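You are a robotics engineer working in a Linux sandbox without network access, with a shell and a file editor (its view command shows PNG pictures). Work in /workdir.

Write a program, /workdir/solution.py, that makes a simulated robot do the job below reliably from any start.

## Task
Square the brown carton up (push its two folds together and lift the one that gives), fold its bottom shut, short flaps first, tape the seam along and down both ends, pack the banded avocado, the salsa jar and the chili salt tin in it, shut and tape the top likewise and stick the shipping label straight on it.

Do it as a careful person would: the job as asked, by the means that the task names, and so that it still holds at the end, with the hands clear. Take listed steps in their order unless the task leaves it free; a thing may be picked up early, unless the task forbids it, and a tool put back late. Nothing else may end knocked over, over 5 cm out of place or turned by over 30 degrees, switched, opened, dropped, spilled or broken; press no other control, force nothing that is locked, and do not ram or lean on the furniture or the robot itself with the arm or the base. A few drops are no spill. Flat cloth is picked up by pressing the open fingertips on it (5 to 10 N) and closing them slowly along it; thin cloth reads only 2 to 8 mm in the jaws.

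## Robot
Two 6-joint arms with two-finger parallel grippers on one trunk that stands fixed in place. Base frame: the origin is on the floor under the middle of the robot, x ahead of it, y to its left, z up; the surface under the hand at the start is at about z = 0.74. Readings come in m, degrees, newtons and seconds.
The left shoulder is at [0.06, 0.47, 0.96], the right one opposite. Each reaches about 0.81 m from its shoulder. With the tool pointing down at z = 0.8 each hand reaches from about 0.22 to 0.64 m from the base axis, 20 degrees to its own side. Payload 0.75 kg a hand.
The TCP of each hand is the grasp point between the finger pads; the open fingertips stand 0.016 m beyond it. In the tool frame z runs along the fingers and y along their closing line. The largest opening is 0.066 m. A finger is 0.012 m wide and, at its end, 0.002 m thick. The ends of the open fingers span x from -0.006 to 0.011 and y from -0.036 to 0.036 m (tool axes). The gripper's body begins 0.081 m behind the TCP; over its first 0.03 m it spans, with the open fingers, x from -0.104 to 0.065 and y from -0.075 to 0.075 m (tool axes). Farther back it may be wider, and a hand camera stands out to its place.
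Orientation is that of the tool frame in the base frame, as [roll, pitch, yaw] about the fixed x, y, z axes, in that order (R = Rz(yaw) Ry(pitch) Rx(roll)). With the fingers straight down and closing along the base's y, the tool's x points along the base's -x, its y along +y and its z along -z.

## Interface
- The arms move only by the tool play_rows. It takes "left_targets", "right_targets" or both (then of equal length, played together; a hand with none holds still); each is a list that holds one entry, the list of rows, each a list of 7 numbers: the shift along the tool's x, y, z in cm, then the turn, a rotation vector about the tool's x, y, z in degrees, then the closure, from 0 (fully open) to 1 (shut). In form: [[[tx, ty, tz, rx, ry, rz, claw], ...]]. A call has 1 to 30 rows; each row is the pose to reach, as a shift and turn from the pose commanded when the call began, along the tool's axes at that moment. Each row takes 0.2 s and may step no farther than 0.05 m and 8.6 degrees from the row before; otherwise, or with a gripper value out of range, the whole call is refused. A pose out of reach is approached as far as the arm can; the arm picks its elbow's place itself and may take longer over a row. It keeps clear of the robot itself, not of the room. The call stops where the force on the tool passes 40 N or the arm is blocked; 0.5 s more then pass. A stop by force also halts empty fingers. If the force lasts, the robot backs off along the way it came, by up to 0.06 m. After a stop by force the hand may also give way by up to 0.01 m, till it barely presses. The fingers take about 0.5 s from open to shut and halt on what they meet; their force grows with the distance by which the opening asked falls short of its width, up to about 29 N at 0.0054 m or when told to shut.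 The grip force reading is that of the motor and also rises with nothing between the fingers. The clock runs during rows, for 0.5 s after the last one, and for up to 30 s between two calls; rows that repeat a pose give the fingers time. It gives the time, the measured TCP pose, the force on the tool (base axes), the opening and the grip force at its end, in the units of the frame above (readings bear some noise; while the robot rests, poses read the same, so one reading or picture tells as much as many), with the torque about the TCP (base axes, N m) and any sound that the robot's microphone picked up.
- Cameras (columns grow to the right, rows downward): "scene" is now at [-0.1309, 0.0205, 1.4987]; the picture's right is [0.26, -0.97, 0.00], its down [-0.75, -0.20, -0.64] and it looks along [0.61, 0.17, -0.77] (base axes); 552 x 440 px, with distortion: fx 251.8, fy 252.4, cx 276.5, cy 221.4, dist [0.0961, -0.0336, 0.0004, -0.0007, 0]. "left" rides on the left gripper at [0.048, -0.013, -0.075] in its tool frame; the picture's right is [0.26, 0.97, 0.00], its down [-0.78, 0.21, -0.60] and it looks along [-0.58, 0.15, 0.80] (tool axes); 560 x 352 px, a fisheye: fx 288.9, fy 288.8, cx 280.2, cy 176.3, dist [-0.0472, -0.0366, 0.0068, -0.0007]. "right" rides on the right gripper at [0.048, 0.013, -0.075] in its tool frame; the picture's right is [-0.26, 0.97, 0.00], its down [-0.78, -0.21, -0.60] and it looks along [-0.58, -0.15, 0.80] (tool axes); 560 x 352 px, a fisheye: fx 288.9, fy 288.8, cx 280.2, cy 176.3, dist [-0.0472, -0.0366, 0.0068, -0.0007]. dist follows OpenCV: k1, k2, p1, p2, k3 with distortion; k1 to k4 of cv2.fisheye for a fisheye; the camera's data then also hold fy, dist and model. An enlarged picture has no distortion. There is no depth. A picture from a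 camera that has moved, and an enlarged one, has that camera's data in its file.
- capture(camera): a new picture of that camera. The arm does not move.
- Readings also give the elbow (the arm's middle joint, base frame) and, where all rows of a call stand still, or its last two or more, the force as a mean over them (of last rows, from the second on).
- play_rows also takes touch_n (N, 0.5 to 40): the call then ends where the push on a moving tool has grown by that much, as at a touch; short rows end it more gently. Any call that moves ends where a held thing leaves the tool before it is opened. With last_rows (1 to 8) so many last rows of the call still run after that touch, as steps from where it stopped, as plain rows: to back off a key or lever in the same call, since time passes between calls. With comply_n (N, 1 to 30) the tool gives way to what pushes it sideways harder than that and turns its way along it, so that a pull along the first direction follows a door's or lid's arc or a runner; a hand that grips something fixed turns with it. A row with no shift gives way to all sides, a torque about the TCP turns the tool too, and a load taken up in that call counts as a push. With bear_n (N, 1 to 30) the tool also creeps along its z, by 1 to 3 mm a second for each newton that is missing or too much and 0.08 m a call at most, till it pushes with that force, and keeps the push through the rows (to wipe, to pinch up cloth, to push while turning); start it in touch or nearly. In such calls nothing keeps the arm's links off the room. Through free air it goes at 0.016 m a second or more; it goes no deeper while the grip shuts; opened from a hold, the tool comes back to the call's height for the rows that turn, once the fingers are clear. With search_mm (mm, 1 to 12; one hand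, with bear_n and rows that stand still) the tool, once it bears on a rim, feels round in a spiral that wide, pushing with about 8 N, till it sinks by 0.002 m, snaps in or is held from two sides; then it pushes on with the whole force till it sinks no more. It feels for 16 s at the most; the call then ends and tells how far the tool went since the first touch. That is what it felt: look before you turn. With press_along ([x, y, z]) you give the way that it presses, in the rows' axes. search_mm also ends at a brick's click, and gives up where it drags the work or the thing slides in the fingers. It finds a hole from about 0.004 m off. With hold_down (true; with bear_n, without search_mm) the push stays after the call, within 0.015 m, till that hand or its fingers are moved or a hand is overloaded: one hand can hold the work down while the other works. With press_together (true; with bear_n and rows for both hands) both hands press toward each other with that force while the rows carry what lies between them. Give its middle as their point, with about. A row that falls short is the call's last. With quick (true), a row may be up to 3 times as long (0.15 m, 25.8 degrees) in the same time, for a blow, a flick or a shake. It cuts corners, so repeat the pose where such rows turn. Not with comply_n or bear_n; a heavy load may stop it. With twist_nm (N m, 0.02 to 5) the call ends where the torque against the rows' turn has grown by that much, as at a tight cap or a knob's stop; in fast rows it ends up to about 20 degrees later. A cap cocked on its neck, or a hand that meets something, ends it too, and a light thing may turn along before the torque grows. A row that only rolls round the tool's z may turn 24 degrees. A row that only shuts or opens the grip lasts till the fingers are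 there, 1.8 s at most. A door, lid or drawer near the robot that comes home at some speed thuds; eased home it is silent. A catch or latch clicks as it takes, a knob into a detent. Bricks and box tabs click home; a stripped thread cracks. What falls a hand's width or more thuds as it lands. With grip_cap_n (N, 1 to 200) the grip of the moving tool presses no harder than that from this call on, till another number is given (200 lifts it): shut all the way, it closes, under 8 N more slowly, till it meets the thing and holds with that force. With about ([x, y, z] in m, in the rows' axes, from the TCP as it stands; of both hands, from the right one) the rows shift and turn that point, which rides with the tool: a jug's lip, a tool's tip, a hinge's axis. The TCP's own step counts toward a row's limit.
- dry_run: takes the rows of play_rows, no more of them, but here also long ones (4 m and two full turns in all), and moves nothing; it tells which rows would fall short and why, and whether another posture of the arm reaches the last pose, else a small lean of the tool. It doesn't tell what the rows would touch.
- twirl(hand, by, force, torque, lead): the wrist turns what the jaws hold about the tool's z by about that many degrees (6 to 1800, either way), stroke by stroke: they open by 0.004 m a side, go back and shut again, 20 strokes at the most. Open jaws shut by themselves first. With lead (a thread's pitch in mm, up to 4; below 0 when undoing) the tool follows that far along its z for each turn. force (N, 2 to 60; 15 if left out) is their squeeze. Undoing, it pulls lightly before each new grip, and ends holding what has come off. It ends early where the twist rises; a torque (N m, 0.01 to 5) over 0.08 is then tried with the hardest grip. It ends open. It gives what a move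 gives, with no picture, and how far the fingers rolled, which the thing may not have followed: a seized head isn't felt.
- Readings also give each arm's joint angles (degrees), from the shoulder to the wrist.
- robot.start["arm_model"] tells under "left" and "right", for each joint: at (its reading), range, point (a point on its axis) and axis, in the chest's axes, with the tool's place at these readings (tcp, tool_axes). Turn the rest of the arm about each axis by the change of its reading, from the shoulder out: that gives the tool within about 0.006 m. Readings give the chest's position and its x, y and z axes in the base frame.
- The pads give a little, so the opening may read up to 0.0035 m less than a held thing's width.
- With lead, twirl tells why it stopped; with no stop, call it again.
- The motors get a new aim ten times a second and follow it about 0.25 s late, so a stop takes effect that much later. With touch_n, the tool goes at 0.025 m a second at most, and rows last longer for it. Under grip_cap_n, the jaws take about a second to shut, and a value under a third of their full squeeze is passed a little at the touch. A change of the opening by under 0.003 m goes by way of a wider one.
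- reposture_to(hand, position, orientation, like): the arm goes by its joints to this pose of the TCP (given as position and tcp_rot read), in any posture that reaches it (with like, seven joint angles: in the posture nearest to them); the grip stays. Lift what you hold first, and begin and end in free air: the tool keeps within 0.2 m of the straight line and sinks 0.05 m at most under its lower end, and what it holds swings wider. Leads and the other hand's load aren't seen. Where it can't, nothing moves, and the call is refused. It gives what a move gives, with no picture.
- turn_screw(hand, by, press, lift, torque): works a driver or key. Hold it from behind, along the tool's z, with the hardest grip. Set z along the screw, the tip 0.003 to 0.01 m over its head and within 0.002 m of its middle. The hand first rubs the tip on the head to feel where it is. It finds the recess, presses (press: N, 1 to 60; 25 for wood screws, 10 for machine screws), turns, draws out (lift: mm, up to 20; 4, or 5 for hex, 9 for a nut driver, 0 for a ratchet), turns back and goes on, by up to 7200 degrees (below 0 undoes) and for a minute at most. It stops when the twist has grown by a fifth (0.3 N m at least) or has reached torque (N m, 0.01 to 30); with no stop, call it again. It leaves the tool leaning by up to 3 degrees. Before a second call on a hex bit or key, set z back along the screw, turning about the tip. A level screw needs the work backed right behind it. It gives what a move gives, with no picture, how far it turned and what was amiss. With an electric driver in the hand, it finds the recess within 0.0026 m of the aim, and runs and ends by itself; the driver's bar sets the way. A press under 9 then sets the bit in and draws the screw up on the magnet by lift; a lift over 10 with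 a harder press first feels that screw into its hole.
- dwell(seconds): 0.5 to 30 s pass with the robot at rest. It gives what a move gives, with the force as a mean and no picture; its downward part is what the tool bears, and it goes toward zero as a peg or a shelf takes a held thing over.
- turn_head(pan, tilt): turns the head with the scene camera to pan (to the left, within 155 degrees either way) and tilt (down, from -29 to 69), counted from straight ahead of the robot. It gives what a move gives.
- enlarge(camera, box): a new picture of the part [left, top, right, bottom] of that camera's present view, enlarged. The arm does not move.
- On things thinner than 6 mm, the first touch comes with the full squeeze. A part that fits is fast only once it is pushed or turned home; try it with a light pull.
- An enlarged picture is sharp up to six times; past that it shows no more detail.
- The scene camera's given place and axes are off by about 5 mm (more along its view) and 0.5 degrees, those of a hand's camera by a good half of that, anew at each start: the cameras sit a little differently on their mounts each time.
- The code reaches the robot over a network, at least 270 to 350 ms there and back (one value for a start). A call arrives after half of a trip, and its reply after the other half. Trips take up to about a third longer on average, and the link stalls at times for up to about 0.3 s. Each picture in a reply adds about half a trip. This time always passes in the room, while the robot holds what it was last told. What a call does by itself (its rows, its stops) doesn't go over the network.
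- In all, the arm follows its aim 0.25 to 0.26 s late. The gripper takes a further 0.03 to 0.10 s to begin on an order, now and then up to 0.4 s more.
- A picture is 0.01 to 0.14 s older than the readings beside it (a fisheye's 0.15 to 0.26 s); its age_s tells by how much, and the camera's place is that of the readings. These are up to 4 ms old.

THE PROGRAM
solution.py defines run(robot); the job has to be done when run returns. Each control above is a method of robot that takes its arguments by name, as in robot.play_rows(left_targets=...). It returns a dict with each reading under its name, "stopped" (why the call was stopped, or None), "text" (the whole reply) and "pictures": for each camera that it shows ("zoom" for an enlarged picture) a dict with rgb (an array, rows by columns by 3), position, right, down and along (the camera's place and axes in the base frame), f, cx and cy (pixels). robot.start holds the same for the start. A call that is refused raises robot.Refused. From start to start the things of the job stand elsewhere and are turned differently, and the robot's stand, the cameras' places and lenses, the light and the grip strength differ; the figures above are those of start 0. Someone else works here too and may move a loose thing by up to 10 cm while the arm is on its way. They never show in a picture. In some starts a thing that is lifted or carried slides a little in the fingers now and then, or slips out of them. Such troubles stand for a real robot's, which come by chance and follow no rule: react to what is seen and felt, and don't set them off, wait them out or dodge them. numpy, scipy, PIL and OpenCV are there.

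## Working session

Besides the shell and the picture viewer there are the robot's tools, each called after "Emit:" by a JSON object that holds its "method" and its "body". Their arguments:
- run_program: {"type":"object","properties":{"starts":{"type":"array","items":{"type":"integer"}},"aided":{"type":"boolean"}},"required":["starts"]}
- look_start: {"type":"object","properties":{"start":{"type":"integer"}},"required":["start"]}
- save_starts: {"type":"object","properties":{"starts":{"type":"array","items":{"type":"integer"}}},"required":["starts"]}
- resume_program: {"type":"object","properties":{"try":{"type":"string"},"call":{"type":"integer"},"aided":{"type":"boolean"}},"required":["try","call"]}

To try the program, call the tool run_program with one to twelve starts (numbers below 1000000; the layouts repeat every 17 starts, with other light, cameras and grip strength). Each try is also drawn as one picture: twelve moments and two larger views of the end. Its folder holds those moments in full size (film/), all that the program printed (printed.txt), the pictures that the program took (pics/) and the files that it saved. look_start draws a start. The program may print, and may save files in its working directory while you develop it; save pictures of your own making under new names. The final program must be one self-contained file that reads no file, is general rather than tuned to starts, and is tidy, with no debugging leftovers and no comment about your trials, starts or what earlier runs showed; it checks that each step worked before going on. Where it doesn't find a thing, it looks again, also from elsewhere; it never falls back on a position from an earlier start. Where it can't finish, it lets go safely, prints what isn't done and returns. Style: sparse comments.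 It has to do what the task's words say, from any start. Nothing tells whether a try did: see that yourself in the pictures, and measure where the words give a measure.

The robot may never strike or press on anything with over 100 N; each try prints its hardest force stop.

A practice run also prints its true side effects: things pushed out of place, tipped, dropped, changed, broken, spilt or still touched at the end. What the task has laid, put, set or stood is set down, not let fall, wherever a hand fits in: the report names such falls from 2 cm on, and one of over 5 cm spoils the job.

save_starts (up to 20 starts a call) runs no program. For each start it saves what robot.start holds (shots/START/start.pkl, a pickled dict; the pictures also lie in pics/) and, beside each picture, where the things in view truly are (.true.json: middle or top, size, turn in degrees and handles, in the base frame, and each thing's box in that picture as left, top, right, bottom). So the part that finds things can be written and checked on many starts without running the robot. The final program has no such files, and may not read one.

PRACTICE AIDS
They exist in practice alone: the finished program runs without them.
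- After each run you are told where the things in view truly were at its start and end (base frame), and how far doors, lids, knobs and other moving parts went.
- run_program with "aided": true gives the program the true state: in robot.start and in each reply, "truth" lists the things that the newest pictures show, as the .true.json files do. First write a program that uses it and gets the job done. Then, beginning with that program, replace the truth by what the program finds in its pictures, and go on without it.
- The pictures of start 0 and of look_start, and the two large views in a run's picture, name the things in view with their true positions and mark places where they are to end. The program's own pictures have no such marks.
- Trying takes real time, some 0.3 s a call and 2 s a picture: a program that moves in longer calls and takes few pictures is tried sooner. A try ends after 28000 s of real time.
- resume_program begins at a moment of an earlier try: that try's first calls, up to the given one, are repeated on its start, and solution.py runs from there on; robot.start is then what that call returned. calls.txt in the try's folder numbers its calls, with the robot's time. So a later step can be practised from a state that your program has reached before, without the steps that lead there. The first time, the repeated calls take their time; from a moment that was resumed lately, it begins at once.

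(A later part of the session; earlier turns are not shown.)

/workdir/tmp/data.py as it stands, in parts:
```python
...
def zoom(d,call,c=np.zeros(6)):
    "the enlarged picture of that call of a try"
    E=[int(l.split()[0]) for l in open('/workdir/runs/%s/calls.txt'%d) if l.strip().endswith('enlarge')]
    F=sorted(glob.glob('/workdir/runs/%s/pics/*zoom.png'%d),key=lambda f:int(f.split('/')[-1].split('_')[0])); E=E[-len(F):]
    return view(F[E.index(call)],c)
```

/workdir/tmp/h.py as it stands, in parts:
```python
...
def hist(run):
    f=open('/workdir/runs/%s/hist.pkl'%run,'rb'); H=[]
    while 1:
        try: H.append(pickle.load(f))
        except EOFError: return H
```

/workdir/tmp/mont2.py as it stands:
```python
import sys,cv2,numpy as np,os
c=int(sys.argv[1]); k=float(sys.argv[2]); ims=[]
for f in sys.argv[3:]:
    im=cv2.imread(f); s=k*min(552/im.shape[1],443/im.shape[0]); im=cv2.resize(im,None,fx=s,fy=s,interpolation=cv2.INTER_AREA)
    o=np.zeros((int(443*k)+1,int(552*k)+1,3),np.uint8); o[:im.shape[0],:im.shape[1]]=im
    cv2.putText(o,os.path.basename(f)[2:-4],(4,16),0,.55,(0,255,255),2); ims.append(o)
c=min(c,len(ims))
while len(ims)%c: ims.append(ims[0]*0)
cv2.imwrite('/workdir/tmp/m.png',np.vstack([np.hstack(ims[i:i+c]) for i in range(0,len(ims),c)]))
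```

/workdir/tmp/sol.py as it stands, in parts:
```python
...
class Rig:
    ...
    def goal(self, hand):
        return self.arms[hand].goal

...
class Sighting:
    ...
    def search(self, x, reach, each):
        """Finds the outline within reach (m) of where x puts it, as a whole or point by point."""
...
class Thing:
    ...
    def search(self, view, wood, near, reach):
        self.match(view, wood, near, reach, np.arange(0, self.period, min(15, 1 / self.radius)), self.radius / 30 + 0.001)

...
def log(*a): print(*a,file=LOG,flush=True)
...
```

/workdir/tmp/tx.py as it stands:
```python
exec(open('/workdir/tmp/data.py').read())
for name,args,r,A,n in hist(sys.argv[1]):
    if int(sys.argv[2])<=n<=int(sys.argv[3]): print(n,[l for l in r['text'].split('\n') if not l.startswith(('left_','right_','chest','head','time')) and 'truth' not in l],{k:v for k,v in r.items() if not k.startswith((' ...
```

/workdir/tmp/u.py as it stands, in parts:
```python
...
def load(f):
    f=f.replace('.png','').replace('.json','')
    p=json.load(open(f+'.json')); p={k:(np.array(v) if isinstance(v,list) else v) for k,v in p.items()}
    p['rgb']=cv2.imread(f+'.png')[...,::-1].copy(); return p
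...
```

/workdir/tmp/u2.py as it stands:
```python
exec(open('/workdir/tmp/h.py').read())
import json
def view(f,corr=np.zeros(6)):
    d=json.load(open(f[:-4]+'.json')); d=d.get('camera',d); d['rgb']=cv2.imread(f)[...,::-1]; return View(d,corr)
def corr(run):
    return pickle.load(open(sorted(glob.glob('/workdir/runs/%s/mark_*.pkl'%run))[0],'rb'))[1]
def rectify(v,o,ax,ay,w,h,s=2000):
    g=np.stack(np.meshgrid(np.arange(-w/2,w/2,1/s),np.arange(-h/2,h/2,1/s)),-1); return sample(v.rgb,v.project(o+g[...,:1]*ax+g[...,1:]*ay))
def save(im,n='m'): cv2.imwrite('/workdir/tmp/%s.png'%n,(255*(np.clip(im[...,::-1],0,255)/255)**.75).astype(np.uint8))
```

```bash
cd /workdir && cat > tmp/tn.py <<'E'
import re,sys,glob,pickle
for d in sorted(sum([glob.glob('runs/%s_start*'%r) for r in sys.argv[1:]],[])):
    L=open(d+'/log.txt',errors='ignore').read().split('\n')
    ff=[]
    with open(d+'/hist.pkl','rb') as f:
        try:
            while 1:
                h=pickle.load(f)
                if 0.0205<h[2]['right_finger_gap']<.0225: ff.append(h[2]['right_finger_force'])
        except EOFError: pass
    import numpy as np
    print(d[5:],'grip %.1f'%np.median(ff) if ff else '')
    cur=''
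    for l in L:
        if 'gunfit' in l: cur=' '.join(l.split()[2:4])+' '
        m=re.search(r'^   t goal.*est \((.*?)\) true \((.*?)\) dR \((.*?)\) grip \((.*?)\)',l)
        if m:
            e,t,r,g=[[int(x) for x in s.split(',')] for s in m.groups()]; cur+=' %3d/%-3d'%(t[1],r[1])
        if 'run_tape' in l: print('   ',cur,l.split()[1][0])
E
python3 tmp/tn.py 079 080 081; grep -a -B1 'fold_long_flap' runs/08[01]_start*/log.txt | grep -a 'carton.*ft=[45]\|carton.*fb=[45]\|carton.*k[tb]=[45]' | sed 's/carton.*|//' | cut -c6-120 | head -40
```

```text
079_start2 grip 26.6
    b52 (-53,-18,-6)    8/0     6/-1    2/-1    5/0    -1/0     4/0     4/1    -1/-1    5/1   T
    b52 (-52,-18,-6)    2/-1    2/-1   -3/-1    4/0    -1/0     2/1     2/1     3/0     2/0   T
079_start4 grip 32.9
    b53 (-50,-18,-3)    7/0    10/0    -3/-2    5/0     4/0    11/1     8/1     7/-1    7/0   T
    b54 (-49,-17,-3)    7/0     7/0     2/-1    4/0     3/0     9/1     9/1     9/0     6/0   T
079_start7 grip 22.9
    b51 (-53,-18,-8)   -2/1     0/0    -2/0    -8/-1   -7/-1   -3/-1   -8/-1   -4/-2   -5/0   T
    b52 (-61,-18,-8)   -9/-1    3/0     0/0    -5/-1   -8/-1   -5/-1   -6/-1   -2/-1   -1/-1  T
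    b56 (-56,-18,-0)   -2/0     5/1     5/1    -3/0    -5/0    -4/0    -3/0    -1/-1   -1/0   T
    b53 (-58,-18,-5)   -3/0     4/0   -12/-1   -3/0    -8/-1   -7/-1   -6/-1   -1/-1    0/0   T
079_start8 grip 30.2
    b52 (-52,-18,-9)   -6/-1    5/0    -3/-1    5/0     0/-1    2/-1   -1/-1    4/-1    3/-1  T
    b52 (-52,-17,-11)    0/-1   -2/-2    2/0     1/-1   -2/-2    0/-1   -3/-2   -1/-2    1/-1  T
080_start34 grip 30.1
    b51 (-49,-18,-9)    4/0     0/-1   -7/-1    2/0    -5/-1   -1/0    -3/-1    1/-1    2/0   T
    b50 (-51,-17,-11)   -7/-2    3/-1   -1/0    -3/-1   -8/-2   -2/-1   -2/0     0/-1   -2/-1  T
080_start35 grip 32.9
    b50 (-56,-18,-12)   -8/0    -9/-1   -6/0   -11/-1  -11/-1  -12/-2  -13/-1  -10/-2   -8/-1  T
    b51 (-56,-18,-12)  -13/-1   -7/0    -8/0    -9/-1  -14/-1  -11/-2  -14/-2  -12/-2  -10/-1  T
080_start37 grip 32.5
    b52 (-61,-18,-9)    2/1     6/1     5/1    -8/0    -9/-1   -8/-1  -10/-1   -8/-1   -7/-1  T
    b44 (-58,-18,-9)   -2/0     2/0     6/1    -4/1   -10/0    -5/1    -8/1    -5/0    -4/1   T
080_start39 grip 20.4
081_start43 grip 32.9
    b51 (-55,-18,-8)    4/0     6/0     1/0    -4/-1   -5/-1   -1/0    -2/0     2/0    -1/0   T
    b42 (-52,-18,-7)    3/0     3/-1   -3/-1   -1/0     0/0     1/0     2/1     4/1     7/1   T
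081_start45 grip 23.4
    b43 (-49,-18,-5)   -1/-2    6/-2    8/-1    1/-1    2/-1    5/-1   -3/-3   -9/-7  -17/-6  T
    b55 (-49,-18,-3)    2/-1    6/-1    5/-1    7/0     3/0     8/0     8/0     8/-1    6/-1  T
    b54 (-51,-18,-4)    2/-1    6/-1   -1/-1    0/-1    5/0    10/1     9/1     9/1     9/1   T
081_start46 grip 30.0
    b54 (-58,-18,-7)    0/0     4/0    -2/0    -7/0    -5/-1   -6/-1   -9/-1   -4/-1   -3/-1  T
    b54 (-58,-18,-7)    3/0     4/0     3/1    -4/0    -7/-1   -5/-1   -7/-1   -5/-1   -4/-1  T
081_start47 grip 21.0
    b54 (-53,-17,-4)    6/0     3/0     3/0    -2/0    -3/-1    1/0     1/0     2/0     2/0   T
    b54 (-54,-17,-4)    0/0     2/-1    1/0    -5/-1   -1/0     2/0     0/-1    3/-1    3/-1  T
081_start48 grip 23.1
    b53 (-53,-17,-9)    8/0     4/-1   -1/-1    0/-1   -3/-1   -3/-1   -4/-1    0/-1    0/0   T
    b53 (-53,-17,-9)   13/1     3/-1    7/0    -1/-1   -4/-1   -5/-1   -7/-1   -4/-1    0/-1  F
    b53 (-54,-17,-9)   -3/-1    5/0    -4/-1    0/-1   -4/-1   -4/-1   -6/-1   -2/-1   -4/-1  F
    b52 (-53,-18,-9)    3/0     3/-1    4/0    -2/-1   -3/-1   -6/-2   -5/-1   -3/-1    0/-1  F
081_start49 grip 25.4
    b55 (-52,-17,-8)    0/-1   -1/-1   -4/-1    1/-1   -4/-3   -2/-2   -1/-1    2/-2   -1/-2  T
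    b54 (-57,-18,-9)   -5/-2  -11/-4   -2/-1  -10/-3   -8/-3   -5/-3   -7/-3   -1/-2   -3/-2  T
081_start50 grip 23.3
    b51 (-53,-18,-10)   -4/0     0/-1   -2/0    -2/0   -11/-3   -9/-3  -10/-2   -6/-2   -4/-1  T
    b48 (-53,-17,-15)   -3/0     0/-1   -4/0   -14/-5  -94/-27 -88/-27 -99/-31 -101/-33 -16/-4  F
    b49 (-53,-18,-14)    4/1     4/0    -5/0    -7/-2  -17/-4   -6/-1  -16/-5  -12/-6   -3/-2  T
    b49 (-52,-17,-15)   -2/0     1/-1   -3/0   -16/-4  -21/-5  -20/-6  -42/-13 -42/-14  -5/-2  F
081_start56 grip 33.0
    b45 (-50,-18,-5)  -13/-3    0/-1    3/0    -2/0    -2/-1    3/0     1/-1    3/-1    4/0   T
    b46 (-50,-18,-6)    6/1     2/0     4/1     0/0    -2/-1    2/0     0/0     4/1     6/1   T
080_start34/log.txt-    rb=89 w=87 lb=85 kb=52
080_start34/log.txt-    w=89 rt=86 lt=88 ft=51
080_start35/log.txt-    rb=89 lb=85 w=87 kb=52
080_start35/log.txt-    w=89 rt=86 ft=51 lt=88 kb=90
080_start37/log.txt-    rb=89 w=87 lb=85 kb=50
080_start37/log.txt-    w=90 rt=86 ft=49 lt=87
081_start43/log.txt-    rb=89 w=87 lb=85 kb=52
081_start43/log.txt-    w=89 rt=86 ft=51 lt=88 kb=90
081_start45/log.txt-    rb=89 w=87 lb=85 kb=52
081_start45/log.txt-    w=89 rt=86 lt=87 ft=51
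081_start46/log.txt-    rb=89 lb=84 w=87 kb=49
081_start46/log.txt-    w=89 rt=86 ft=50 lt=87 kb=90
081_start47/log.txt-    rb=89 lb=85 w=87 kb=51
081_start47/log.txt-    w=90 rt=87 lt=87 ft=50 kb=90
081_start48/log.txt-    rb=88 w=88 lb=85 kb=49
081_start48/log.txt-    w=89 rt=86 ft=51 lt=87 kb=90
081_start49/log.txt-    rb=89 lb=84 w=87 kb=50
081_start49/log.txt-    w=89 rt=86 ft=50 lt=87
081_start50/log.txt-    rb=89 w=87 lb=85 kb=52
081_start50/log.txt-    w=89 rt=86 ft=52 lt=88 kb=90
081_start56/log.txt-    rb=89 lb=85 w=87 kb=52
081_start56/log.txt-    w=89 rt=86 lt=88 ft=51 kb=90
```

```bash
cd /workdir && cat tmp/hh.py; python3 tmp/hh.py 081_start48 668 700 2>&1 | cut -c1-200; ls runs/081_start48/pics | awk -F_ '$1>660 && $1<705' | grep png
```

```text
exec(open('/workdir/tmp/data.py').read())
d,a,b=sys.argv[1],int(sys.argv[2]),int(sys.argv[3]); hands=sys.argv[4:] or ['right']
for name,args,r,A,n in hist(d):
    if a<=n<=b:
        for h in hands:
            rig=Rig.__new__(Rig); rig.reply=r; rig.arms={h:Arm(h)}; rig.arms[h].offset=A[h][5]; g=A[h][6]
            print(n,name[:6],len(args.get(h+'_targets',[[]])[0]),'tip',mm(rig.tip(h)),'goal',mm(g[0]+g[1]@TIP),'q',fm(rig.joints(h)+A[h][5]),'want',fm(A[h][0]),'F',fm(rig.force(h)),'g%.0f'%(1000*rig.gap(h)),r['stopped'] or '')
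668 play_r 0 tip (384,-201,824) goal (386,-200,829) q (39,22,105,1,51,161) want (39,21,104,1,52,161) F (-0,1,4) g66 
669 play_r 0 tip (384,-201,824) goal (386,-200,829) q (39,22,105,1,51,161) want (39,21,104,1,52,161) F (-1,0,5) g66 
670 play_r 0 tip (384,-201,824) goal (386,-200,829) q (39,22,105,1,51,161) want (39,21,104,1,52,161) F (-0,1,4) g66 
671 play_r 0 tip (384,-201,824) goal (386,-200,829) q (39,22,105,1,51,161) want (39,21,104,1,52,161) F (-1,1,5) g66 
672 play_r 0 tip (384,-202,824) goal (386,-200,829) q (39,22,105,1,51,161) want (39,21,104,1,52,161) F (-0,1,4) g66 
673 play_r 5 tip (387,-200,942) goal (386,-200,940) q (39,12,94,1,70,162) want (39,12,94,1,71,162) F (1,2,-4) g66 
674 play_r 0 tip (387,-200,943) goal (386,-200,940) q (39,12,94,1,71,162) want (39,12,94,1,71,162) F (2,0,-5) g66 
675 dwell 0 tip (388,-199,946) goal (386,-200,940) q (39,12,94,1,71,162) want (39,12,94,1,71,162) F (0,0,-3) g66 
676 play_r 0 tip (388,-199,947) goal (386,-200,940) q (39,12,94,1,71,162) want (39,12,94,1,71,162) F (0,1,-2) g66 
677 play_r 0 tip (388,-199,947) goal (386,-200,940) q (39,11,94,1,71,162) want (39,12,94,1,71,162) F (1,0,-2) g66 
678 play_r 0 tip (388,-199,948) goal (386,-200,940) q (39,11,94,1,71,162) want (39,12,94,1,71,162) F (1,-0,-1) g66 
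679 play_r 20 tip (295,-470,1062) goal (294,-470,1062) q (0,-30,115,-0,85,1) want (0,-30,115,0,85,0) F (4,0,2) g66 
681 play_r 1 tip (294,-470,1062) goal (294,-470,1062) q (0,-30,115,-0,85,0) want (0,-30,115,0,85,0) F (5,0,2) g66 
682 play_r 14 tip (469,-508,1253) goal (471,-509,1249) q (-0,-30,115,-41,15,32) want (0,-30,115,-43,15,33) F (-0,0,-3) g66 
683 repost 0 tip (463,-434,1335) goal (466,-433,1331) q (-0,-30,115,-43,-15,34) want (0,-30,115,-43,-15,33) F (-0,-0,-2) g66 
684 play_r 2 tip (453,-405,1344) goal (456,-404,1338) q (-0,-30,115,-54,-23,42) want (0,-30,115,-54,-22,42) F (-1,0,-2) g66 
685 play_r 15 tip (359,-197,953) goal (360,-196,956) q (33,-10,144,-53,-23,41) want (33,-10,143,-54,-22,42) F (-0,1,3) g66 
686 play_r 2 tip (359,-197,928) goal (360,-196,931) q (33,-5,146,-44,-27,30) want (33,-6,145,-43,-27,30) F (-0,2,4) g0 
687 play_r 1 tip (362,-194,933) goal (360,-196,931) q (33,-5,145,-44,-27,31) want (33,-6,145,-43,-27,30) F (-3,-2,-2) g0 
688 play_r 1 tip (359,-196,929) goal (360,-196,931) q (33,-5,145,-44,-27,30) want (33,-6,145,-43,-27,30) F (5,3,-4) g0 
689 play_r 1 tip (361,-196,934) goal (360,-196,931) q (33,-6,145,-43,-27,30) want (33,-6,145,-43,-27,30) F (2,1,-5) g0 
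690 play_r 19 tip (400,-143,883) goal (391,-154,856) q (38,13,134,-28,-31,16) want (37,14,135,-29,-29,17) F (3,2,27) g0 
691 dwell 0 tip (400,-143,883) goal (391,-154,856) q (38,13,134,-28,-31,16) want (37,14,135,-29,-29,17) F (1,2,28) g0 
692 play_r 10 tip (388,-158,917) goal (388,-158,917) q (37,4,137,-34,-27,23) want (37,4,137,-35,-27,24) F (5,4,-6) g0 
693 play_r 2 tip (389,-157,959) goal (388,-158,956) q (37,-3,135,-48,-20,39) want (37,-3,135,-50,-20,40) F (2,-0,-6) g0 
694 play_r 15 tip (457,-416,1342) goal (460,-415,1337) q (-0,-30,115,-51,-19,42) want (0,-30,115,-50,-20,40) F (1,0,-3) g0 
695 play_r 1 tip (462,-434,1339) goal (466,-434,1333) q (-0,-30,114,-43,-15,35) want (0,-30,115,-40,-15,32) F (2,-1,-2) g0 
696 repost 0 tip (469,-507,1257) goal (471,-507,1248) q (-0,-30,114,-40,15,31) want (0,-30,115,-40,15,32) F (3,-1,-1) g0 
697 play_r 14 tip (294,-471,1060) goal (294,-470,1062) q (-0,-30,115,0,85,-0) want (0,-30,115,0,85,0) F (1,0,2) g0 
698 play_r 1 tip (294,-471,1060) goal (294,-470,1062) q (-0,-30,115,0,85,-0) want (0,-30,115,0,85,0) F (1,-0,2) g0 
672_zoom.png
673_zoom.png
677_zoom.png
678_zoom.png
688_zoom.png
696_zoom.png
697_zoom.png
```

```bash
cd /workdir && python3 tmp/hh.py 081_start48 668 680 left 2>&1 | cut -c1-200; python3 tmp/mont2.py 3 1 runs/081_start48/pics/{672,677,688,696}_zoom.png runs/081_start48/s_5.png; ls runs/081_start48/film; grep -n "" runs/081_start48/calls.txt | sed -n '668,700p' | cut -c1-100
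```

```text
668 play_r 2 tip (397,-98,940) goal (396,-97,930) q (46,41,69,71,47,-94) want (46,42,69,71,47,-94) F (2,-2,3) g0 
669 play_r 1 tip (398,-98,932) goal (396,-97,930) q (46,42,69,71,47,-93) want (46,42,69,71,47,-94) F (-9,10,1) g0 
670 play_r 1 tip (398,-97,931) goal (396,-97,930) q (46,42,69,71,47,-93) want (46,42,69,71,47,-94) F (1,-1,3) g0 
671 play_r 1 tip (396,-97,929) goal (396,-97,930) q (46,42,69,71,47,-94) want (46,42,69,71,47,-94) F (3,-3,2) g0 
672 play_r 15 tip (360,-151,878) goal (359,-153,882) q (53,51,63,74,41,-94) want (53,50,63,74,40,-94) F (-6,8,7) g0 
673 play_r 0 tip (360,-152,878) goal (359,-153,882) q (53,51,63,74,41,-94) want (53,50,63,74,40,-94) F (-4,8,7) g0 
674 play_r 6 tip (350,-142,843) goal (355,-143,856) q (54,51,65,68,39,-91) want (54,51,65,68,39,-90) F (0,-4,6) g0 
675 dwell 0 tip (350,-141,840) goal (355,-143,856) q (54,51,65,67,39,-91) want (54,51,65,68,39,-90) F (2,-5,5) g0 
676 play_r 10 tip (366,-143,912) goal (367,-142,917) q (52,47,63,70,43,-89) want (52,46,64,70,43,-90) F (1,-2,-5) g0 
677 play_r 2 tip (367,-141,950) goal (367,-142,955) q (52,44,61,65,45,-83) want (52,44,61,65,45,-83) F (0,-1,-6) g0 
678 play_r 23 tip (294,469,1065) goal (294,470,1062) q (-1,-31,115,1,84,-1) want (-0,-30,115,-0,85,-0) F (5,-1,4) g0 
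679 play_r 0 tip (293,471,1064) goal (294,470,1062) q (-1,-31,115,1,84,-1) want (-0,-30,115,-0,85,-0) F (4,0,1) g0 
00_0s.png
01_43s.png
02_100s.png
03_173s.png
04_284s.png
05_453s.png
06_740s.png
07_916s.png
08_1134s.png
09_1402s.png
10_1733s.png
11_1976s.png
668:668 1461.0 s play_rows
669:669 1462.2 s play_rows
670:670 1463.3 s play_rows
671:671 1464.4 s play_rows
672:672 1468.4 s play_rows
673:673 1470.2 s play_rows
674:674 1472.3 s play_rows
675:675 1485.2 s dwell
676:676 1488.1 s play_rows
677:677 1489.3 s play_rows
678:678 1494.9 s play_rows
679:679 1499.8 s play_rows
680:680 1500.2 s enlarge
681:681 1502.7 s play_rows
682:682 1506.4 s play_rows
683:683 1508.0 s reposture_to
684:684 1509.4 s play_rows
685:685 1513.4 s play_rows
686:686 1514.7 s play_rows
687:687 1515.9 s play_rows
688:688 1517.1 s play_rows
689:689 1518.1 s play_rows
690:690 1522.8 s play_rows
691:691 1535.7 s dwell
692:692 1538.7 s play_rows
693:693 1540.0 s play_rows
694:694 1543.9 s play_rows
695:695 1545.2 s play_rows
696:696 1546.8 s reposture_to
697:697 1550.5 s play_rows
698:698 1551.7 s play_rows
699:699 1552.0 s enlarge
700:700 1554.1 s enlarge
```

View /workdir/tmp/m.png

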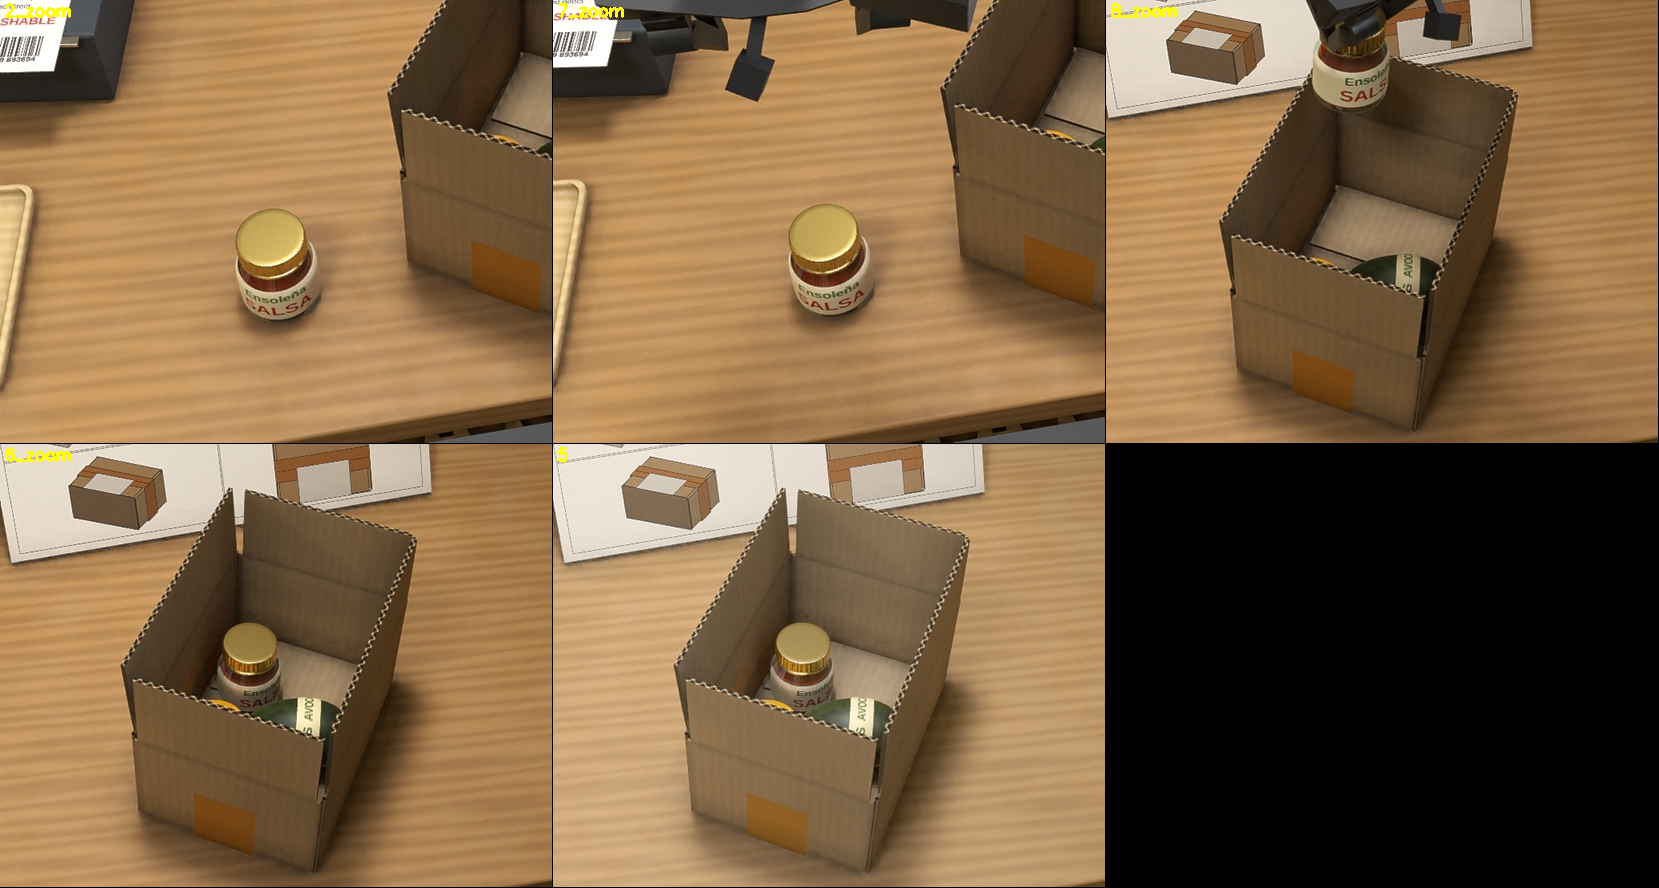

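```bash
cd /workdir && cat > tmp/zz.py <<'E'
exec(open('/workdir/tmp/data.py').read())
d=sys.argv[1]
for c in sys.argv[2:]:
    v=zoom(d,int(c),corr(d) if callable(corr) else None)
    cv2.imwrite('/workdir/tmp/z_%s.png'%c,(255*(v.rgb[...,::-1]/255)**.75).astype(np.uint8))
E
grep -n "def zoom" -A12 tmp/data.py; grep -n "def corr" -A5 tmp/data.py; python3 tmp/zz.py 081_start48 680 699 && python3 tmp/mont2.py 2 1 tmp/z_680.png tmp/z_699.png
for s in 43 45 46 47 49 50 56; do n=$(grep -a -n "" /dev/null; grep -a 'MARK fold_top' runs/081_start$s/log.txt | cut -d' ' -f4); python3 tmp/hh.py 081_start$s $((n-30)) $n left right | grep dwell | cut -c1-140; done
```

```text
15:def zoom(d,call,c=np.zeros(6)):
16-    "the enlarged picture of that call of a try"
17-    E=[int(l.split()[0]) for l in open('/workdir/runs/%s/calls.txt'%d) if l.strip().endswith('enlarge')]
18-    F=sorted(glob.glob('/workdir/runs/%s/pics/*zoom.png'%d),key=lambda f:int(f.split('/')[-1].split('_')[0])); E=E[-len(F):]
19-    return view(F[E.index(call)],c)
397 dwell 0 tip (346,-143,842) goal (351,-145,856) q (55,51,67,68,37,-90) want (54,50,66,69,37,-90) F (-3,1,5) g0 
397 dwell 0 tip (384,-200,946) goal (383,-201,940) q (39,11,95,1,71,161) want (39,12,95,1,70,161) F (1,1,-3) g66 
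413 dwell 0 tip (291,470,1062) goal (294,470,1062) q (0,-30,115,-0,85,0) want (-0,-30,115,-0,85,-0) F (1,1,0) g0 
413 dwell 0 tip (383,-155,852) goal (386,-153,856) q (37,14,136,-31,-29,18) want (37,14,136,-31,-29,18) F (1,2,4) g0 
530 dwell 0 tip (361,-146,843) goal (367,-146,856) q (55,51,66,68,33,-88) want (54,50,66,68,34,-88) F (0,-4,7) g0 
530 dwell 0 tip (405,-201,945) goal (403,-201,940) q (37,14,91,2,72,154) want (37,15,91,1,72,154) F (3,2,-2) g66 
546 dwell 0 tip (291,470,1064) goal (294,470,1062) q (0,-30,115,-0,86,0) want (-0,-30,115,-0,85,-0) F (1,-0,-0) g0 
546 dwell 0 tip (400,-154,851) goal (407,-154,856) q (34,16,132,-46,-29,28) want (33,16,132,-44,-30,26) F (-0,3,4) g0 
482 dwell 0 tip (346,-143,841) goal (350,-146,856) q (55,51,67,68,37,-91) want (55,50,66,69,38,-90) F (0,-2,6) g0 
482 dwell 0 tip (381,-201,947) goal (381,-202,940) q (39,11,95,1,71,161) want (39,11,96,1,70,161) F (1,2,-2) g66 
495 dwell 0 tip (289,473,1062) goal (294,470,1062) q (-0,-31,116,-0,85,-0) want (-0,-30,115,-0,85,-0) F (2,0,-1) g0 
495 dwell 0 tip (381,-156,851) goal (385,-154,856) q (38,14,137,-30,-29,17) want (38,14,136,-29,-29,17) F (2,3,6) g0 
483 dwell 0 tip (351,-146,842) goal (356,-149,856) q (54,52,63,66,39,-89) want (54,51,63,67,39,-89) F (0,-3,5) g0 
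483 dwell 0 tip (387,-205,944) goal (387,-205,940) q (38,11,95,1,71,161) want (38,12,95,1,70,161) F (3,2,-3) g66 
497 dwell 0 tip (289,473,1062) goal (294,470,1062) q (-1,-31,116,-0,85,-1) want (-0,-30,115,-0,85,-0) F (2,-0,-0) g0 
497 dwell 0 tip (390,-162,850) goal (391,-159,856) q (37,15,136,-29,-29,16) want (37,14,136,-29,-29,17) F (1,3,4) g0 
462 dwell 0 tip (354,-139,844) goal (357,-140,856) q (53,52,63,66,42,-91) want (53,51,63,67,43,-91) F (-1,-1,5) g0 
462 dwell 0 tip (385,-196,945) goal (385,-198,940) q (39,12,94,1,71,165) want (39,12,94,1,71,165) F (3,2,-2) g66 
478 dwell 0 tip (290,472,1065) goal (294,470,1062) q (-0,-31,115,-0,85,-0) want (-0,-30,115,-0,85,-0) F (1,0,-0) g0 
478 dwell 0 tip (388,-153,850) goal (391,-151,856) q (40,15,136,-19,-27,11) want (40,14,135,-19,-28,12) F (2,2,4) g0 
473 dwell 0 tip (347,-144,846) goal (351,-146,856) q (54,51,65,67,39,-90) want (54,50,65,68,39,-90) F (-0,-3,8) g0 
473 dwell 0 tip (382,-200,945) goal (381,-203,940) q (39,11,95,1,70,162) want (39,11,96,1,70,162) F (3,2,-2) g66 
487 dwell 0 tip (292,471,1061) goal (294,470,1062) q (-0,-30,115,-0,85,0) want (-0,-30,115,-0,85,-0) F (2,-1,0) g0 
487 dwell 0 tip (388,-160,851) goal (390,-158,856) q (37,14,136,-31,-29,18) want (37,14,136,-30,-29,17) F (2,2,6) g0 
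524 dwell 0 tip (349,-151,845) goal (355,-151,856) q (55,52,64,68,37,-89) want (55,51,63,67,38,-88) F (1,-4,8) g0 
524 dwell 0 tip (389,-205,945) goal (387,-207,940) q (38,11,95,1,70,160) want (38,11,95,1,70,159) F (2,2,-2) g66 
540 dwell 0 tip (291,472,1062) goal (294,470,1062) q (-0,-30,115,-0,85,-0) want (-0,-30,115,-0,85,-0) F (1,-1,-1) g0 
540 dwell 0 tip (391,-165,850) goal (394,-162,856) q (35,15,136,-34,-30,19) want (35,14,136,-35,-30,20) F (2,3,4) g0 
```

View /workdir/tmp/m.png

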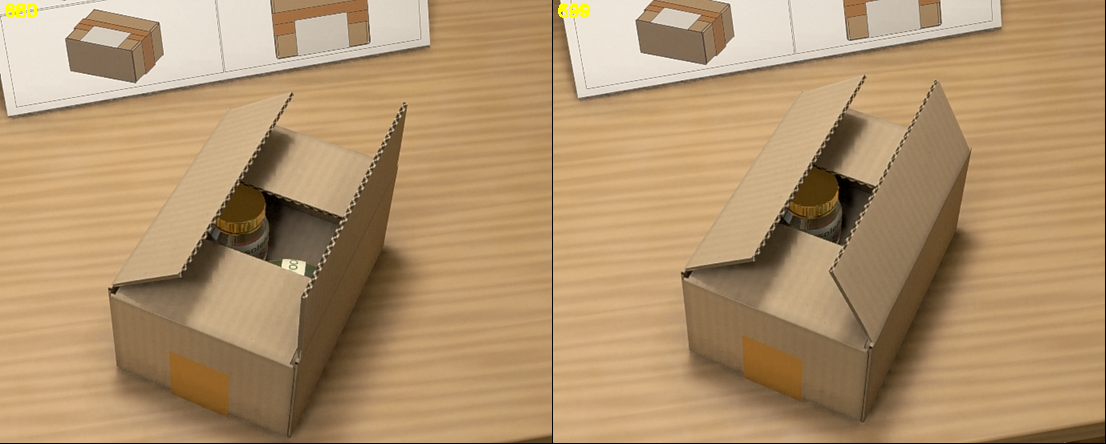

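```bash
cd /workdir && grep -a -B6 -A5 'left the tool' runs/081_start49/log.txt | cut -c1-170; python3 tmp/tx.py 081_start49 231 231 | head -5; python3 tmp/hh.py 081_start49 226 236;  python3 tmp/hh.py 081_start49 524 536
```

```text
  carton (405,-168,912) y-34.0 s-2.3 (86,49,86,49) 0.58 err(0,1) y+1.1 |  fb=50 rb=87 w=89 lb=87 kb=48 ft=2
  carton (403,-167,912) y-34.3 s-3.2 (86,48,86,-11) 0.52 err(-1,1) y+0.7 |  fb=50 rb=87 w=89 lb=87 kb=48 ft=2
MARK fold_bottom call 219 t 483 19:14:39
  look tape gun (439,-641,769) y2 0.74 err(4,6) y-2
  look tape gun (439,-641,769) y1 0.70 err(4,6) y-2
  pinch 22.1 r(398,-661,755)e(2,-1,-0)F(-3,2,4) C(362,-227,861) y-35 t90 ft=2
   #231 stopped in row 9 (right hand): the held thing left the tool; the commanded pose is now the measured one
  release r(401,-660,839)e(2,-1,1)F(-2,2,-3) C(362,-227,861) y-35 t90 ft=2
  look tape gun (435,-644,769) y-1 0.75 err(4,5) y-1
  look tape gun (435,-644,769) y-1 0.70 err(4,5) y-1
  pinch 22.1 r(396,-663,757)e(4,-2,2)F(-3,3,4) C(362,-227,861) y-35 t90 ft=2
  gunfit 0.88 b55 (-52,-17,-8) goal (404,-355,894) est (404,-356,893) true (400,-356,895) dR (-1,-2,-1) grip (-51,-19,-5) F (2,1,-1) g21.6 C(362,-227,861) y-35 t90 fb=50 
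--
   t goal (-116,-0,-50) est (-105,-3,-52) true (-115,-7,-66) dR (1,-3,-5) grip (-58,-17,-5) F (-4,3,-0) g22.3 C(425,-111,792) y-39 t90 ft=90 lt=90 kt=90 fb=90 w=89 lb=90 
   #522 heard: rip
   t goal (-116,-0,-54) est (-102,-0,-53) true (-122,-1,-64) dR (1,-2,-7) grip (-58,-18,-5) F (-4,13,-4) g22.9 C(425,-111,792) y-39 t90 ft=90 lt=90 kt=90 fb=90 w=89 lb=90
   #523 heard: snap
   t goal (-150,-0,40) est (-152,0,37) true (-174,-3,30) dR (-0,-2,-7) grip (-58,-18,-4) F (0,2,-8) g22.9 C(425,-111,792) y-39 t90 ft=90 lt=90 kt=90 fb=90 w=89 lb=90 kb=9
  run_tape True
   #529 heard: thud stopped in row 15 (right hand): the held thing left the tool; the commanded pose is now the measured one
  release r(391,-546,749)e(2,-1,0)F(-1,-0,-8) C(425,-111,792) y-39 t90 w=90 kb=90 kt=90 fb=90 ft=90 lb=90 lt=90
  carton (379,-165,843) y-38.5 s-2.1 (86,58,86,27) 0.38  |  kt=90 rt=90 w=90 ft=90 lt=90 kb=90
  carton (381,-166,843) y-38.9 s-2.6 (90,90,90,90) 0.46  |  kt=90 rt=90 w=90 ft=90 lt=90 kb=90
  tape_shows True
MARK tape_top call 541 t 1283 19:32:32
231 ["right joints allow a turn about the tool's z of: [140.0, -210.0]", 'stopped in row 9 (right hand): the held thing left the tool; the commanded pose is now the measured one'] {'stopped': 'stopped in row 9 (right hand): the held thing left the tool; the commanded pose is now the measured one', 'time_s': 510.7, "right joints allow a turn about the tool's z of": [140.0, -210.0], 'stopped in row 9 (right hand)': 'the held thing left the tool; the commanded pose is now the measured one'}
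227 play_r 5 tip (396,-660,799) goal (396,-660,800) q (-44,16,136,89,26,53) want (-44,15,136,89,25,53) F (-5,4,3) g66 
228 play_r 5 tip (396,-660,755) goal (396,-660,755) q (-44,25,135,107,26,32) want (-44,25,136,107,26,32) F (-4,3,4) g66 
229 play_r 5 tip (398,-661,755) goal (396,-660,755) q (-44,25,135,108,27,31) want (-44,25,136,107,26,32) F (-3,1,4) g22 
230 play_r 2 tip (398,-661,755) goal (396,-660,755) q (-44,25,135,108,27,31) want (-44,25,136,107,26,32) F (-3,2,4) g22 
231 play_r 10 tip (399,-659,838) goal (399,-660,869) q (-48,11,140,101,35,40) want (-49,7,141,98,38,43) F (-3,2,2) g0 stopped in row 9 (right hand): the held thing left the tool; the commanded pose is now the measured one
232 play_r 4 tip (401,-660,839) goal (399,-659,838) q (-48,11,140,101,35,40) want (-48,11,140,101,35,40) F (-2,2,-3) g66 
233 play_r 2 tip (401,-660,871) goal (399,-660,869) q (-49,6,141,99,38,42) want (-49,7,141,98,38,43) F (4,-5,-4) g66 
234 play_r 6 tip (400,-662,1013) goal (399,-660,1008) q (-49,-15,129,61,44,91) want (-49,-14,129,61,45,91) F (2,-0,-4) g66 
235 play_r 30 tip (300,-471,1060) goal (294,-470,1062) q (-2,-30,115,2,83,3) want (0,-30,115,0,85,0) F (1,0,-4) g66 
236 play_r 1 tip (296,-472,1064) goal (294,-470,1062) q (0,-30,115,-1,84,1) want (0,-30,115,0,85,0) F (2,-1,-4) g66 
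524 play_r 0 tip (223,-17,1060) goal (223,-19,1062) q (88,10,86,-45,72,35) want (88,10,86,-45,72,34) F (0,3,-8) g23 
525 play_r 0 tip (223,-18,1061) goal (223,-19,1062) q (88,10,86,-45,72,35) want (88,10,86,-45,72,34) F (1,4,-8) g23 
526 play_r 0 tip (223,-18,1063) goal (223,-19,1062) q (88,10,86,-45,72,35) want (88,10,86,-45,72,34) F (0,4,-6) g23 
527 play_r 2 tip (223,-18,1110) goal (223,-19,1112) q (88,10,77,-43,78,28) want (88,10,77,-43,79,28) F (-1,-9,-9) g23 
528 play_r 24 tip (313,-611,1125) goal (314,-614,1124) q (1,-30,115,-43,79,28) want (0,-30,115,-43,79,28) F (6,0,-1) g22 
529 play_r 23 tip (377,-391,1119) goal (404,-312,1242) q (-0,-30,114,24,61,48) want (0,-30,115,73,49,64) F (1,0,-0) g0 stopped in row 15 (right hand): the held thing left the tool; the commanded pose is now the measured one
530 repost 0 tip (402,-312,1249) goal (404,-312,1242) q (-0,-30,114,73,49,64) want (0,-30,115,73,49,64) F (-1,-1,2) g0 
531 play_r 13 tip (393,-542,951) goal (392,-543,949) q (-40,-13,142,73,49,64) want (-40,-13,142,73,49,64) F (0,-0,3) g0 
532 play_r 4 tip (391,-542,865) goal (392,-543,863) q (-40,4,148,93,47,33) want (-40,5,148,93,46,33) F (0,-1,4) g0 
533 play_r 9 tip (391,-546,776) goal (389,-544,774) q (-32,18,144,98,31,32) want (-32,18,144,97,30,32) F (-3,1,3) g0 
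534 play_r 7 tip (389,-545,748) goal (389,-544,749) q (-32,24,143,106,31,21) want (-32,24,143,106,31,22) F (-4,3,4) g0 
535 play_r 4 tip (391,-546,749) goal (389,-544,749) q (-32,24,143,106,31,22) want (-32,24,143,106,31,22) F (-1,-0,-8) g66 
536 play_r 5 tip (391,-544,863) goal (392,-543,863) q (-40,5,148,94,46,33) want (-40,5,148,93,46,33) F (5,-3,-6) g66 
```

```bash
cd /workdir && cat src/55_square.py
```

```text
# ---------------------------------------------------------------- the flat carton

FOLD, FLAT_WIDTH, FLAT_TOP = 0.17, 0.12, TABLE + 0.011
FLAT_RIM = np.array([p for p in lattice((-170, 170), (-120, 120), (0, 0)) if abs(p[0]) > 0.169 or abs(p[1]) > 0.119])
ANCHOR_GAP, SLIDE, SQUARING_YAW = 0.014, 0.04, -80


def slid(angle):
    return np.interp(angle, (50, 80), (0, SLIDE))


def anchor_pose(fold, yaw, angle=0, push=None):
    """The left fingertips at the left fold; as the wall rises to angle they climb it and lean back."""
    u = rz(yaw)[:, 0]
    tip = fold + u * slid(angle) + (u * cos(angle + 6) + Z * sin(angle + 6)) * np.interp(angle, (34, 52), (0, 0.033))
    return at_tip(tip, tool(yaw, np.interp(angle, (52, 80), (21, 33))), 0, push)


def lifter_pose(fold, yaw, angle=0, push=None):
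    """The right fingertips at the right fold, which swings up round the right wall's foot."""
    tip = fold + rz(yaw)[:, 0] * (slid(angle) + WIDTH * (cos(angle) - 1)) + Z * WIDTH * sin(angle)
    return at_tip(tip, tool(yaw + 180, 35, 90), 0.011, push)


def squaring_ways(place, yaw, offset):
    left, right = (vec(*place[:2], TABLE + 0.003) + rz(yaw) @ vec(s * (FOLD + ANCHOR_GAP), offset, 0) for s in (-1, 1))
    return {'left': [anchor_pose(left + Z * 0.05, yaw)] + [anchor_pose(left, yaw, a) for a in (0, 50, 65, 90)],
            'right': [lifter_pose(right + Z * 0.05, yaw)] + [lifter_pose(right, yaw, a) for a in (0, 30, 60, 90, 125)]}


def lying_centre(place, yaw):
    return vec(*place[:2], TABLE + HALF_WIDTH) + rz(yaw)[:, 0] * (SLIDE + LENGTH / 2 - FOLD)


def hand_room(hand, way, blocks):
    """The least margin (mm or degrees) of a hand and its arm on way."""
    return min(ease(hand, way), 1000 * clearance(np.vstack([hand_points(*pose[:3]) for pose in way]), blocks))


def squaring_margins(blocks, work, place, yaw, offset):
    """Margins (mm or degrees) of carton, hands and arms for squaring the carton up at a place."""
    leaning = lattice((0, 140), (-120, 120), (0, 0)) @ turn(-Y * 128).T + X * (SLIDE - FOLD - CARD) - Z * 0.01
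    yield 1000 * clearance(place + np.vstack([FLAT_RIM, leaning]) @ rz(yaw).T, blocks) - 5
    ways = squaring_ways(place, yaw, offset)
    yield hand_room('left', ways['left'], blocks)
    yield hand_room('right', ways['right'][:3], blocks)
    yield ease('right', ways['right'])
    yield ease('right', stand_way(lying_centre(place, yaw), yaw, work, HALF_DEPTH + FLAP))


def best_place(flat, margins, ample, choices=(None,)):
    """The nearest place whose margins are all ample, or else the best one, as (room, place, choice)."""
    grid, best = [vec(x, y, flat.height) for x in np.arange(0.35, 0.52, 0.01) for y in np.arange(-0.36, 0, 0.01)], (-20, None, 0)
    for place in [flat.place] + sorted(grid, key=lambda place: norm(place - flat.place)):
        for choice in choices:
            for room in accumulate(margins(place, choice), min):
                if room <= best[0]:
                    break
            else:
                best = room, place, choice
        if best[0] > ample:
            break
    return best


def plan_squaring(scene, ample):
    flat, blocks = scene.things['flat carton'], scene.obstacles('flat carton')
    return best_place(flat, lambda place, offset: squaring_margins(blocks, scene.work, place, flat.yaw, offset),
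                      ample, (0, -0.03, 0.03))


def dragging_way(hand, tips, blocks):
    """The most upright hand that can take its fingertips along tips."""
    azimuth = heading(tips[0] - SHOULDER[hand])
    ways = [[at_tip(tip, tool(azimuth, tilt), 0) for tip in tips] for tilt in (10, 20, 30, 40, 48)]
    return max(ways, key=lambda way: min(12, hand_room(hand, way, blocks)))


def turning_ways(start, end, yaw, by, blocks):
    """Both hands' ways while they stand across the flat's middle, turn it by an angle and move it from start to end."""
    across = rz(-by / 2) @ Y
    across = across / max(np.abs(across @ rz(yaw))[:2] / (FOLD - 0.035, FLAT_WIDTH - 0.02))
    return {hand: dragging_way(hand, [vec(*(start + t * (end - start))[:2], FLAT_TOP) + rz(t * by) @ across * side
                                      for t in np.linspace(0, 1, 4)], blocks) for hand, side in zip(HANDS, (1, -1))}


def drag(rig, ways, push=-Z * 6):
    """Presses the fingertips on the flat and draws it along ways, making up for what the soft arms fall behind."""
    for hand, way in ways.items():
        rig.enter(hand, [(way[0][0] + Z * 0.014, *way[0][1:])] + way)
    if all(rig.feel(hand, -Z, norm(push), 0.04) for hand in ways):
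        level = vec(1, 1, 0)
        rig.move(**{h: [(rig.goal(h)[0] + pose[0] - way[0][0], None, None, push) for pose in way[1:]]
                    for h, way in ways.items()}, step=0.008)
        for _ in range(3):
            rest = {h: (way[-1][0] - rig.pose(h)[0]) * level for h, way in ways.items()}
            if max(map(norm, rest.values())) > 0.002:
                rig.move(**{h: (rig.goal(h)[0] + rest[h], None, None, push) for h in ways}, step=0.008)
        rig.move(**{h: (rig.goal(h)[0] - rig.lag(h) * level, None, None, push) for h in ways})
    rig.move(**{h: (rig.goal(h)[0] + Z * 0.03,) for h in ways}, step=0.008)
    rig.park(*ways)


def shift_flat(scene, to):
    flat = scene.things['flat carton']
    tips = [vec(*place[:2], FLAT_TOP) for place in (flat.place, to)]
    drag(scene.rig, {'right': dragging_way('right', tips, scene.obstacles('flat carton'))})
    flat.place = to


def turn_flat(scene):
    """Turns the flat with both hands, stroke by stroke, at a place where its corners stay clear."""
    blocks = scene.obstacles('flat carton')
    for _ in range(9):
        flat = scene.find('flat carton')
        rest = wrap(SQUARING_YAW - flat.yaw)
        if abs(rest) < 6:
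            return
        by = rest / np.ceil(abs(rest) / 50)
        swept = np.vstack([FLAT_RIM @ rz(flat.yaw + angle).T for angle in np.linspace(0, rest, 19)])

        def margins(place, _):
            yield 1000 * clearance(place + swept, blocks) - 5
            for hand, way in turning_ways(place, place, flat.yaw, by, blocks).items():
                yield hand_room(hand, way, blocks)

        room, hub, _ = best_place(flat, margins, 10)
        if room < 0:
            raise Failed('there is no room to turn the flat carton')
        ways = turning_ways(flat.place, hub, flat.yaw, by, blocks)
        if norm(hub - flat.place) < 0.025 and min(hand_room(hand, way, blocks) for hand, way in ways.items()) > room / 2:
            drag(scene.rig, ways)
        else:
            shift_flat(scene, hub)
    raise Failed('the flat carton could not be turned')


def place_flat(scene):
    """Makes room for squaring the carton up, and tells where along its folds the hands are to work."""
    ample = 9
    for _ in range(9):
        flat = scene.find('flat carton')
        room, place, offset = plan_squaring(scene, ample)
        cramped = room < min(ample, 7)
        if (cramped or work_room(scene, scene.work) < 0.018) and gun_aside(scene):
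            put_gun_down(scene, fetch_gun(scene), *gun_aside(scene))
            scene.rig.park('right')
        elif cramped and abs(wrap(SQUARING_YAW - flat.yaw)) > 7:
            turn_flat(scene)
        elif place is None:
            break
        elif norm(place - flat.place) < 0.004:
            return offset
        else:
            shift_flat(scene, place)
            ample = max(3, min(ample, room) - 3)
    raise Failed('there is no room to square the carton up')


def lift_fold(rig, folds, yaw, angles, force, step):
    """The right hand pushes its fold toward the left one and lifts it; the left hand takes the push."""
    u, left, right = rz(yaw)[:, 0], [], []
    for angle in angles:
        wall, push = u * cos(angle) + Z * sin(angle), force * np.interp(angle, (15, 45, 90), (1, 0.8, 0.5))
        on = np.interp(angle, (24, 38), (0, 1))
        left.append(anchor_pose(folds[0], yaw, angle, u * 0.9 * push * on - Z * (20 - 18 * on)))
        right.append(lifter_pose(folds[1], yaw, angle,
                                 -unit(u * LENGTH + wall * WIDTH) * push - wall * np.interp(angle, (6, 15), (0, 2))))
    return rig.move(left=left, right=right, step=step)


def overbend(rig, fold, yaw):
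    """The right hand alone holds the carton down and leans it past square, so that it stays open."""
    u = rz(yaw)[:, 0]
    rig.move(right=lifter_pose(fold, yaw, 92, -Z * 14 - u * 5), rows=3)
    rig.move(left=[(rig.goal('left')[0] - u * back + Z * up,) for back, up in ((0.012, 0.005), (0.05, 0.12))])
    rig.park('left')
    rig.move(right=[lifter_pose(fold, yaw, a, turn(np.cross(u, Z) * a) @ (Z * 5 - u * np.interp(a, (90, 130), (14, 6))))
                    for a in (100, 110, 120, 128)], step=0.008)
    rig.call('dwell', seconds=20)
    rig.move(right=[lifter_pose(fold + Z * 0.002, yaw, a) for a in range(120, 79, -10)], step=0.008)
    rig.shift('right', u * 0.03 + Z * 0.05)


def close_in(rig, u):
    """The right fingertips shove the flat against the left ones; they skim the table, on which they would dig in."""
    level = rig.tip('right')[2] + 0.0015
    for _ in range(6):
        before = rig.tip('right')
        rest = (before - rig.tip('left')) @ u - 2 * FOLD - 0.006
        if rest < 0.002 or not rig.shift('right', -u * min(rest, 0.009) + Z * (level - before[2]), step=0.004):
            break
        if rest < 0.009 and (before - rig.tip('right')) @ u < rest / 4:
            break
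    rig.shift('right', -u * (rig.lag('right') @ u), -u * 4)
    rig.feel('right', -Z, 2, 0.015, step=0.003)


def open_flat(scene, offset, force):
    """Tells whether the fold gave."""
    rig, flat = scene.rig, scene.things['flat carton']
    ways, u = squaring_ways(flat.place, flat.yaw, offset), rz(flat.yaw)[:, 0]
    for hand in HANDS:
        rig.enter(hand, ways[hand])
    if scene.moved('flat carton', 0.012):
        return False
    rig.move(**{hand: (ways[hand][1][0] + Z * 0.01,) for hand in HANDS}, step=0.01)
    rig.settle(*HANDS)
    for hand in HANDS:
        rig.feel(hand, -Z, 2, 0.03)
    rig.shift('left', 0, -Z * 20)
    close_in(rig, u)
    rig.shift('left', 0, -Z * 20)
    rig.shift('right', 0, -u * force - Z * 2)
    folds = rig.tip('left'), rig.goal('right')[0] + rig.goal('right')[1] @ TIP - u * (rig.lag('right') @ u)
    if not (lift_fold(rig, folds, flat.yaw, (0, 2, 4, 8), force, 0.003)
            and lift_fold(rig, folds, flat.yaw, (18, 26, 34), force, 0.008) and -0.009 < rig.lag('right') @ u < 0.016):
        rig.move(right=[(rig.pose('right')[0],), (ways['right'][1][0] + Z * 0.015,)], step=0.008)
        return False
    lift_fold(rig, folds, flat.yaw, (40, 46, 52, 60, 68, 76, 84, 90), force, 0.008)
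    scene.expect(Carton(lying_centre(folds[0] + u * (FOLD + 0.005) - rz(flat.yaw)[:, 1] * offset, flat.yaw)
                        - rz(flat.yaw)[:, 1] * HALF_DEPTH, flat.yaw, WALL + FLAP, lying=True)).skew = -7
    overbend(rig, folds[1], flat.yaw)
    return True


def square_up(scene):
    scene.work = work_place(scene)
    for force in (14, 14, 17, 17, 20):
        opened = open_flat(scene, place_flat(scene), force)
        scene.rig.park(*HANDS)
        if opened and scene.sees_carton(reach=0.02, skew=5):
            scene.things['flat carton'].place = None
            return
        scene.carton, scene.rig.tallest = None, TABLE_TOP
    raise Failed('the fold did not give')
```

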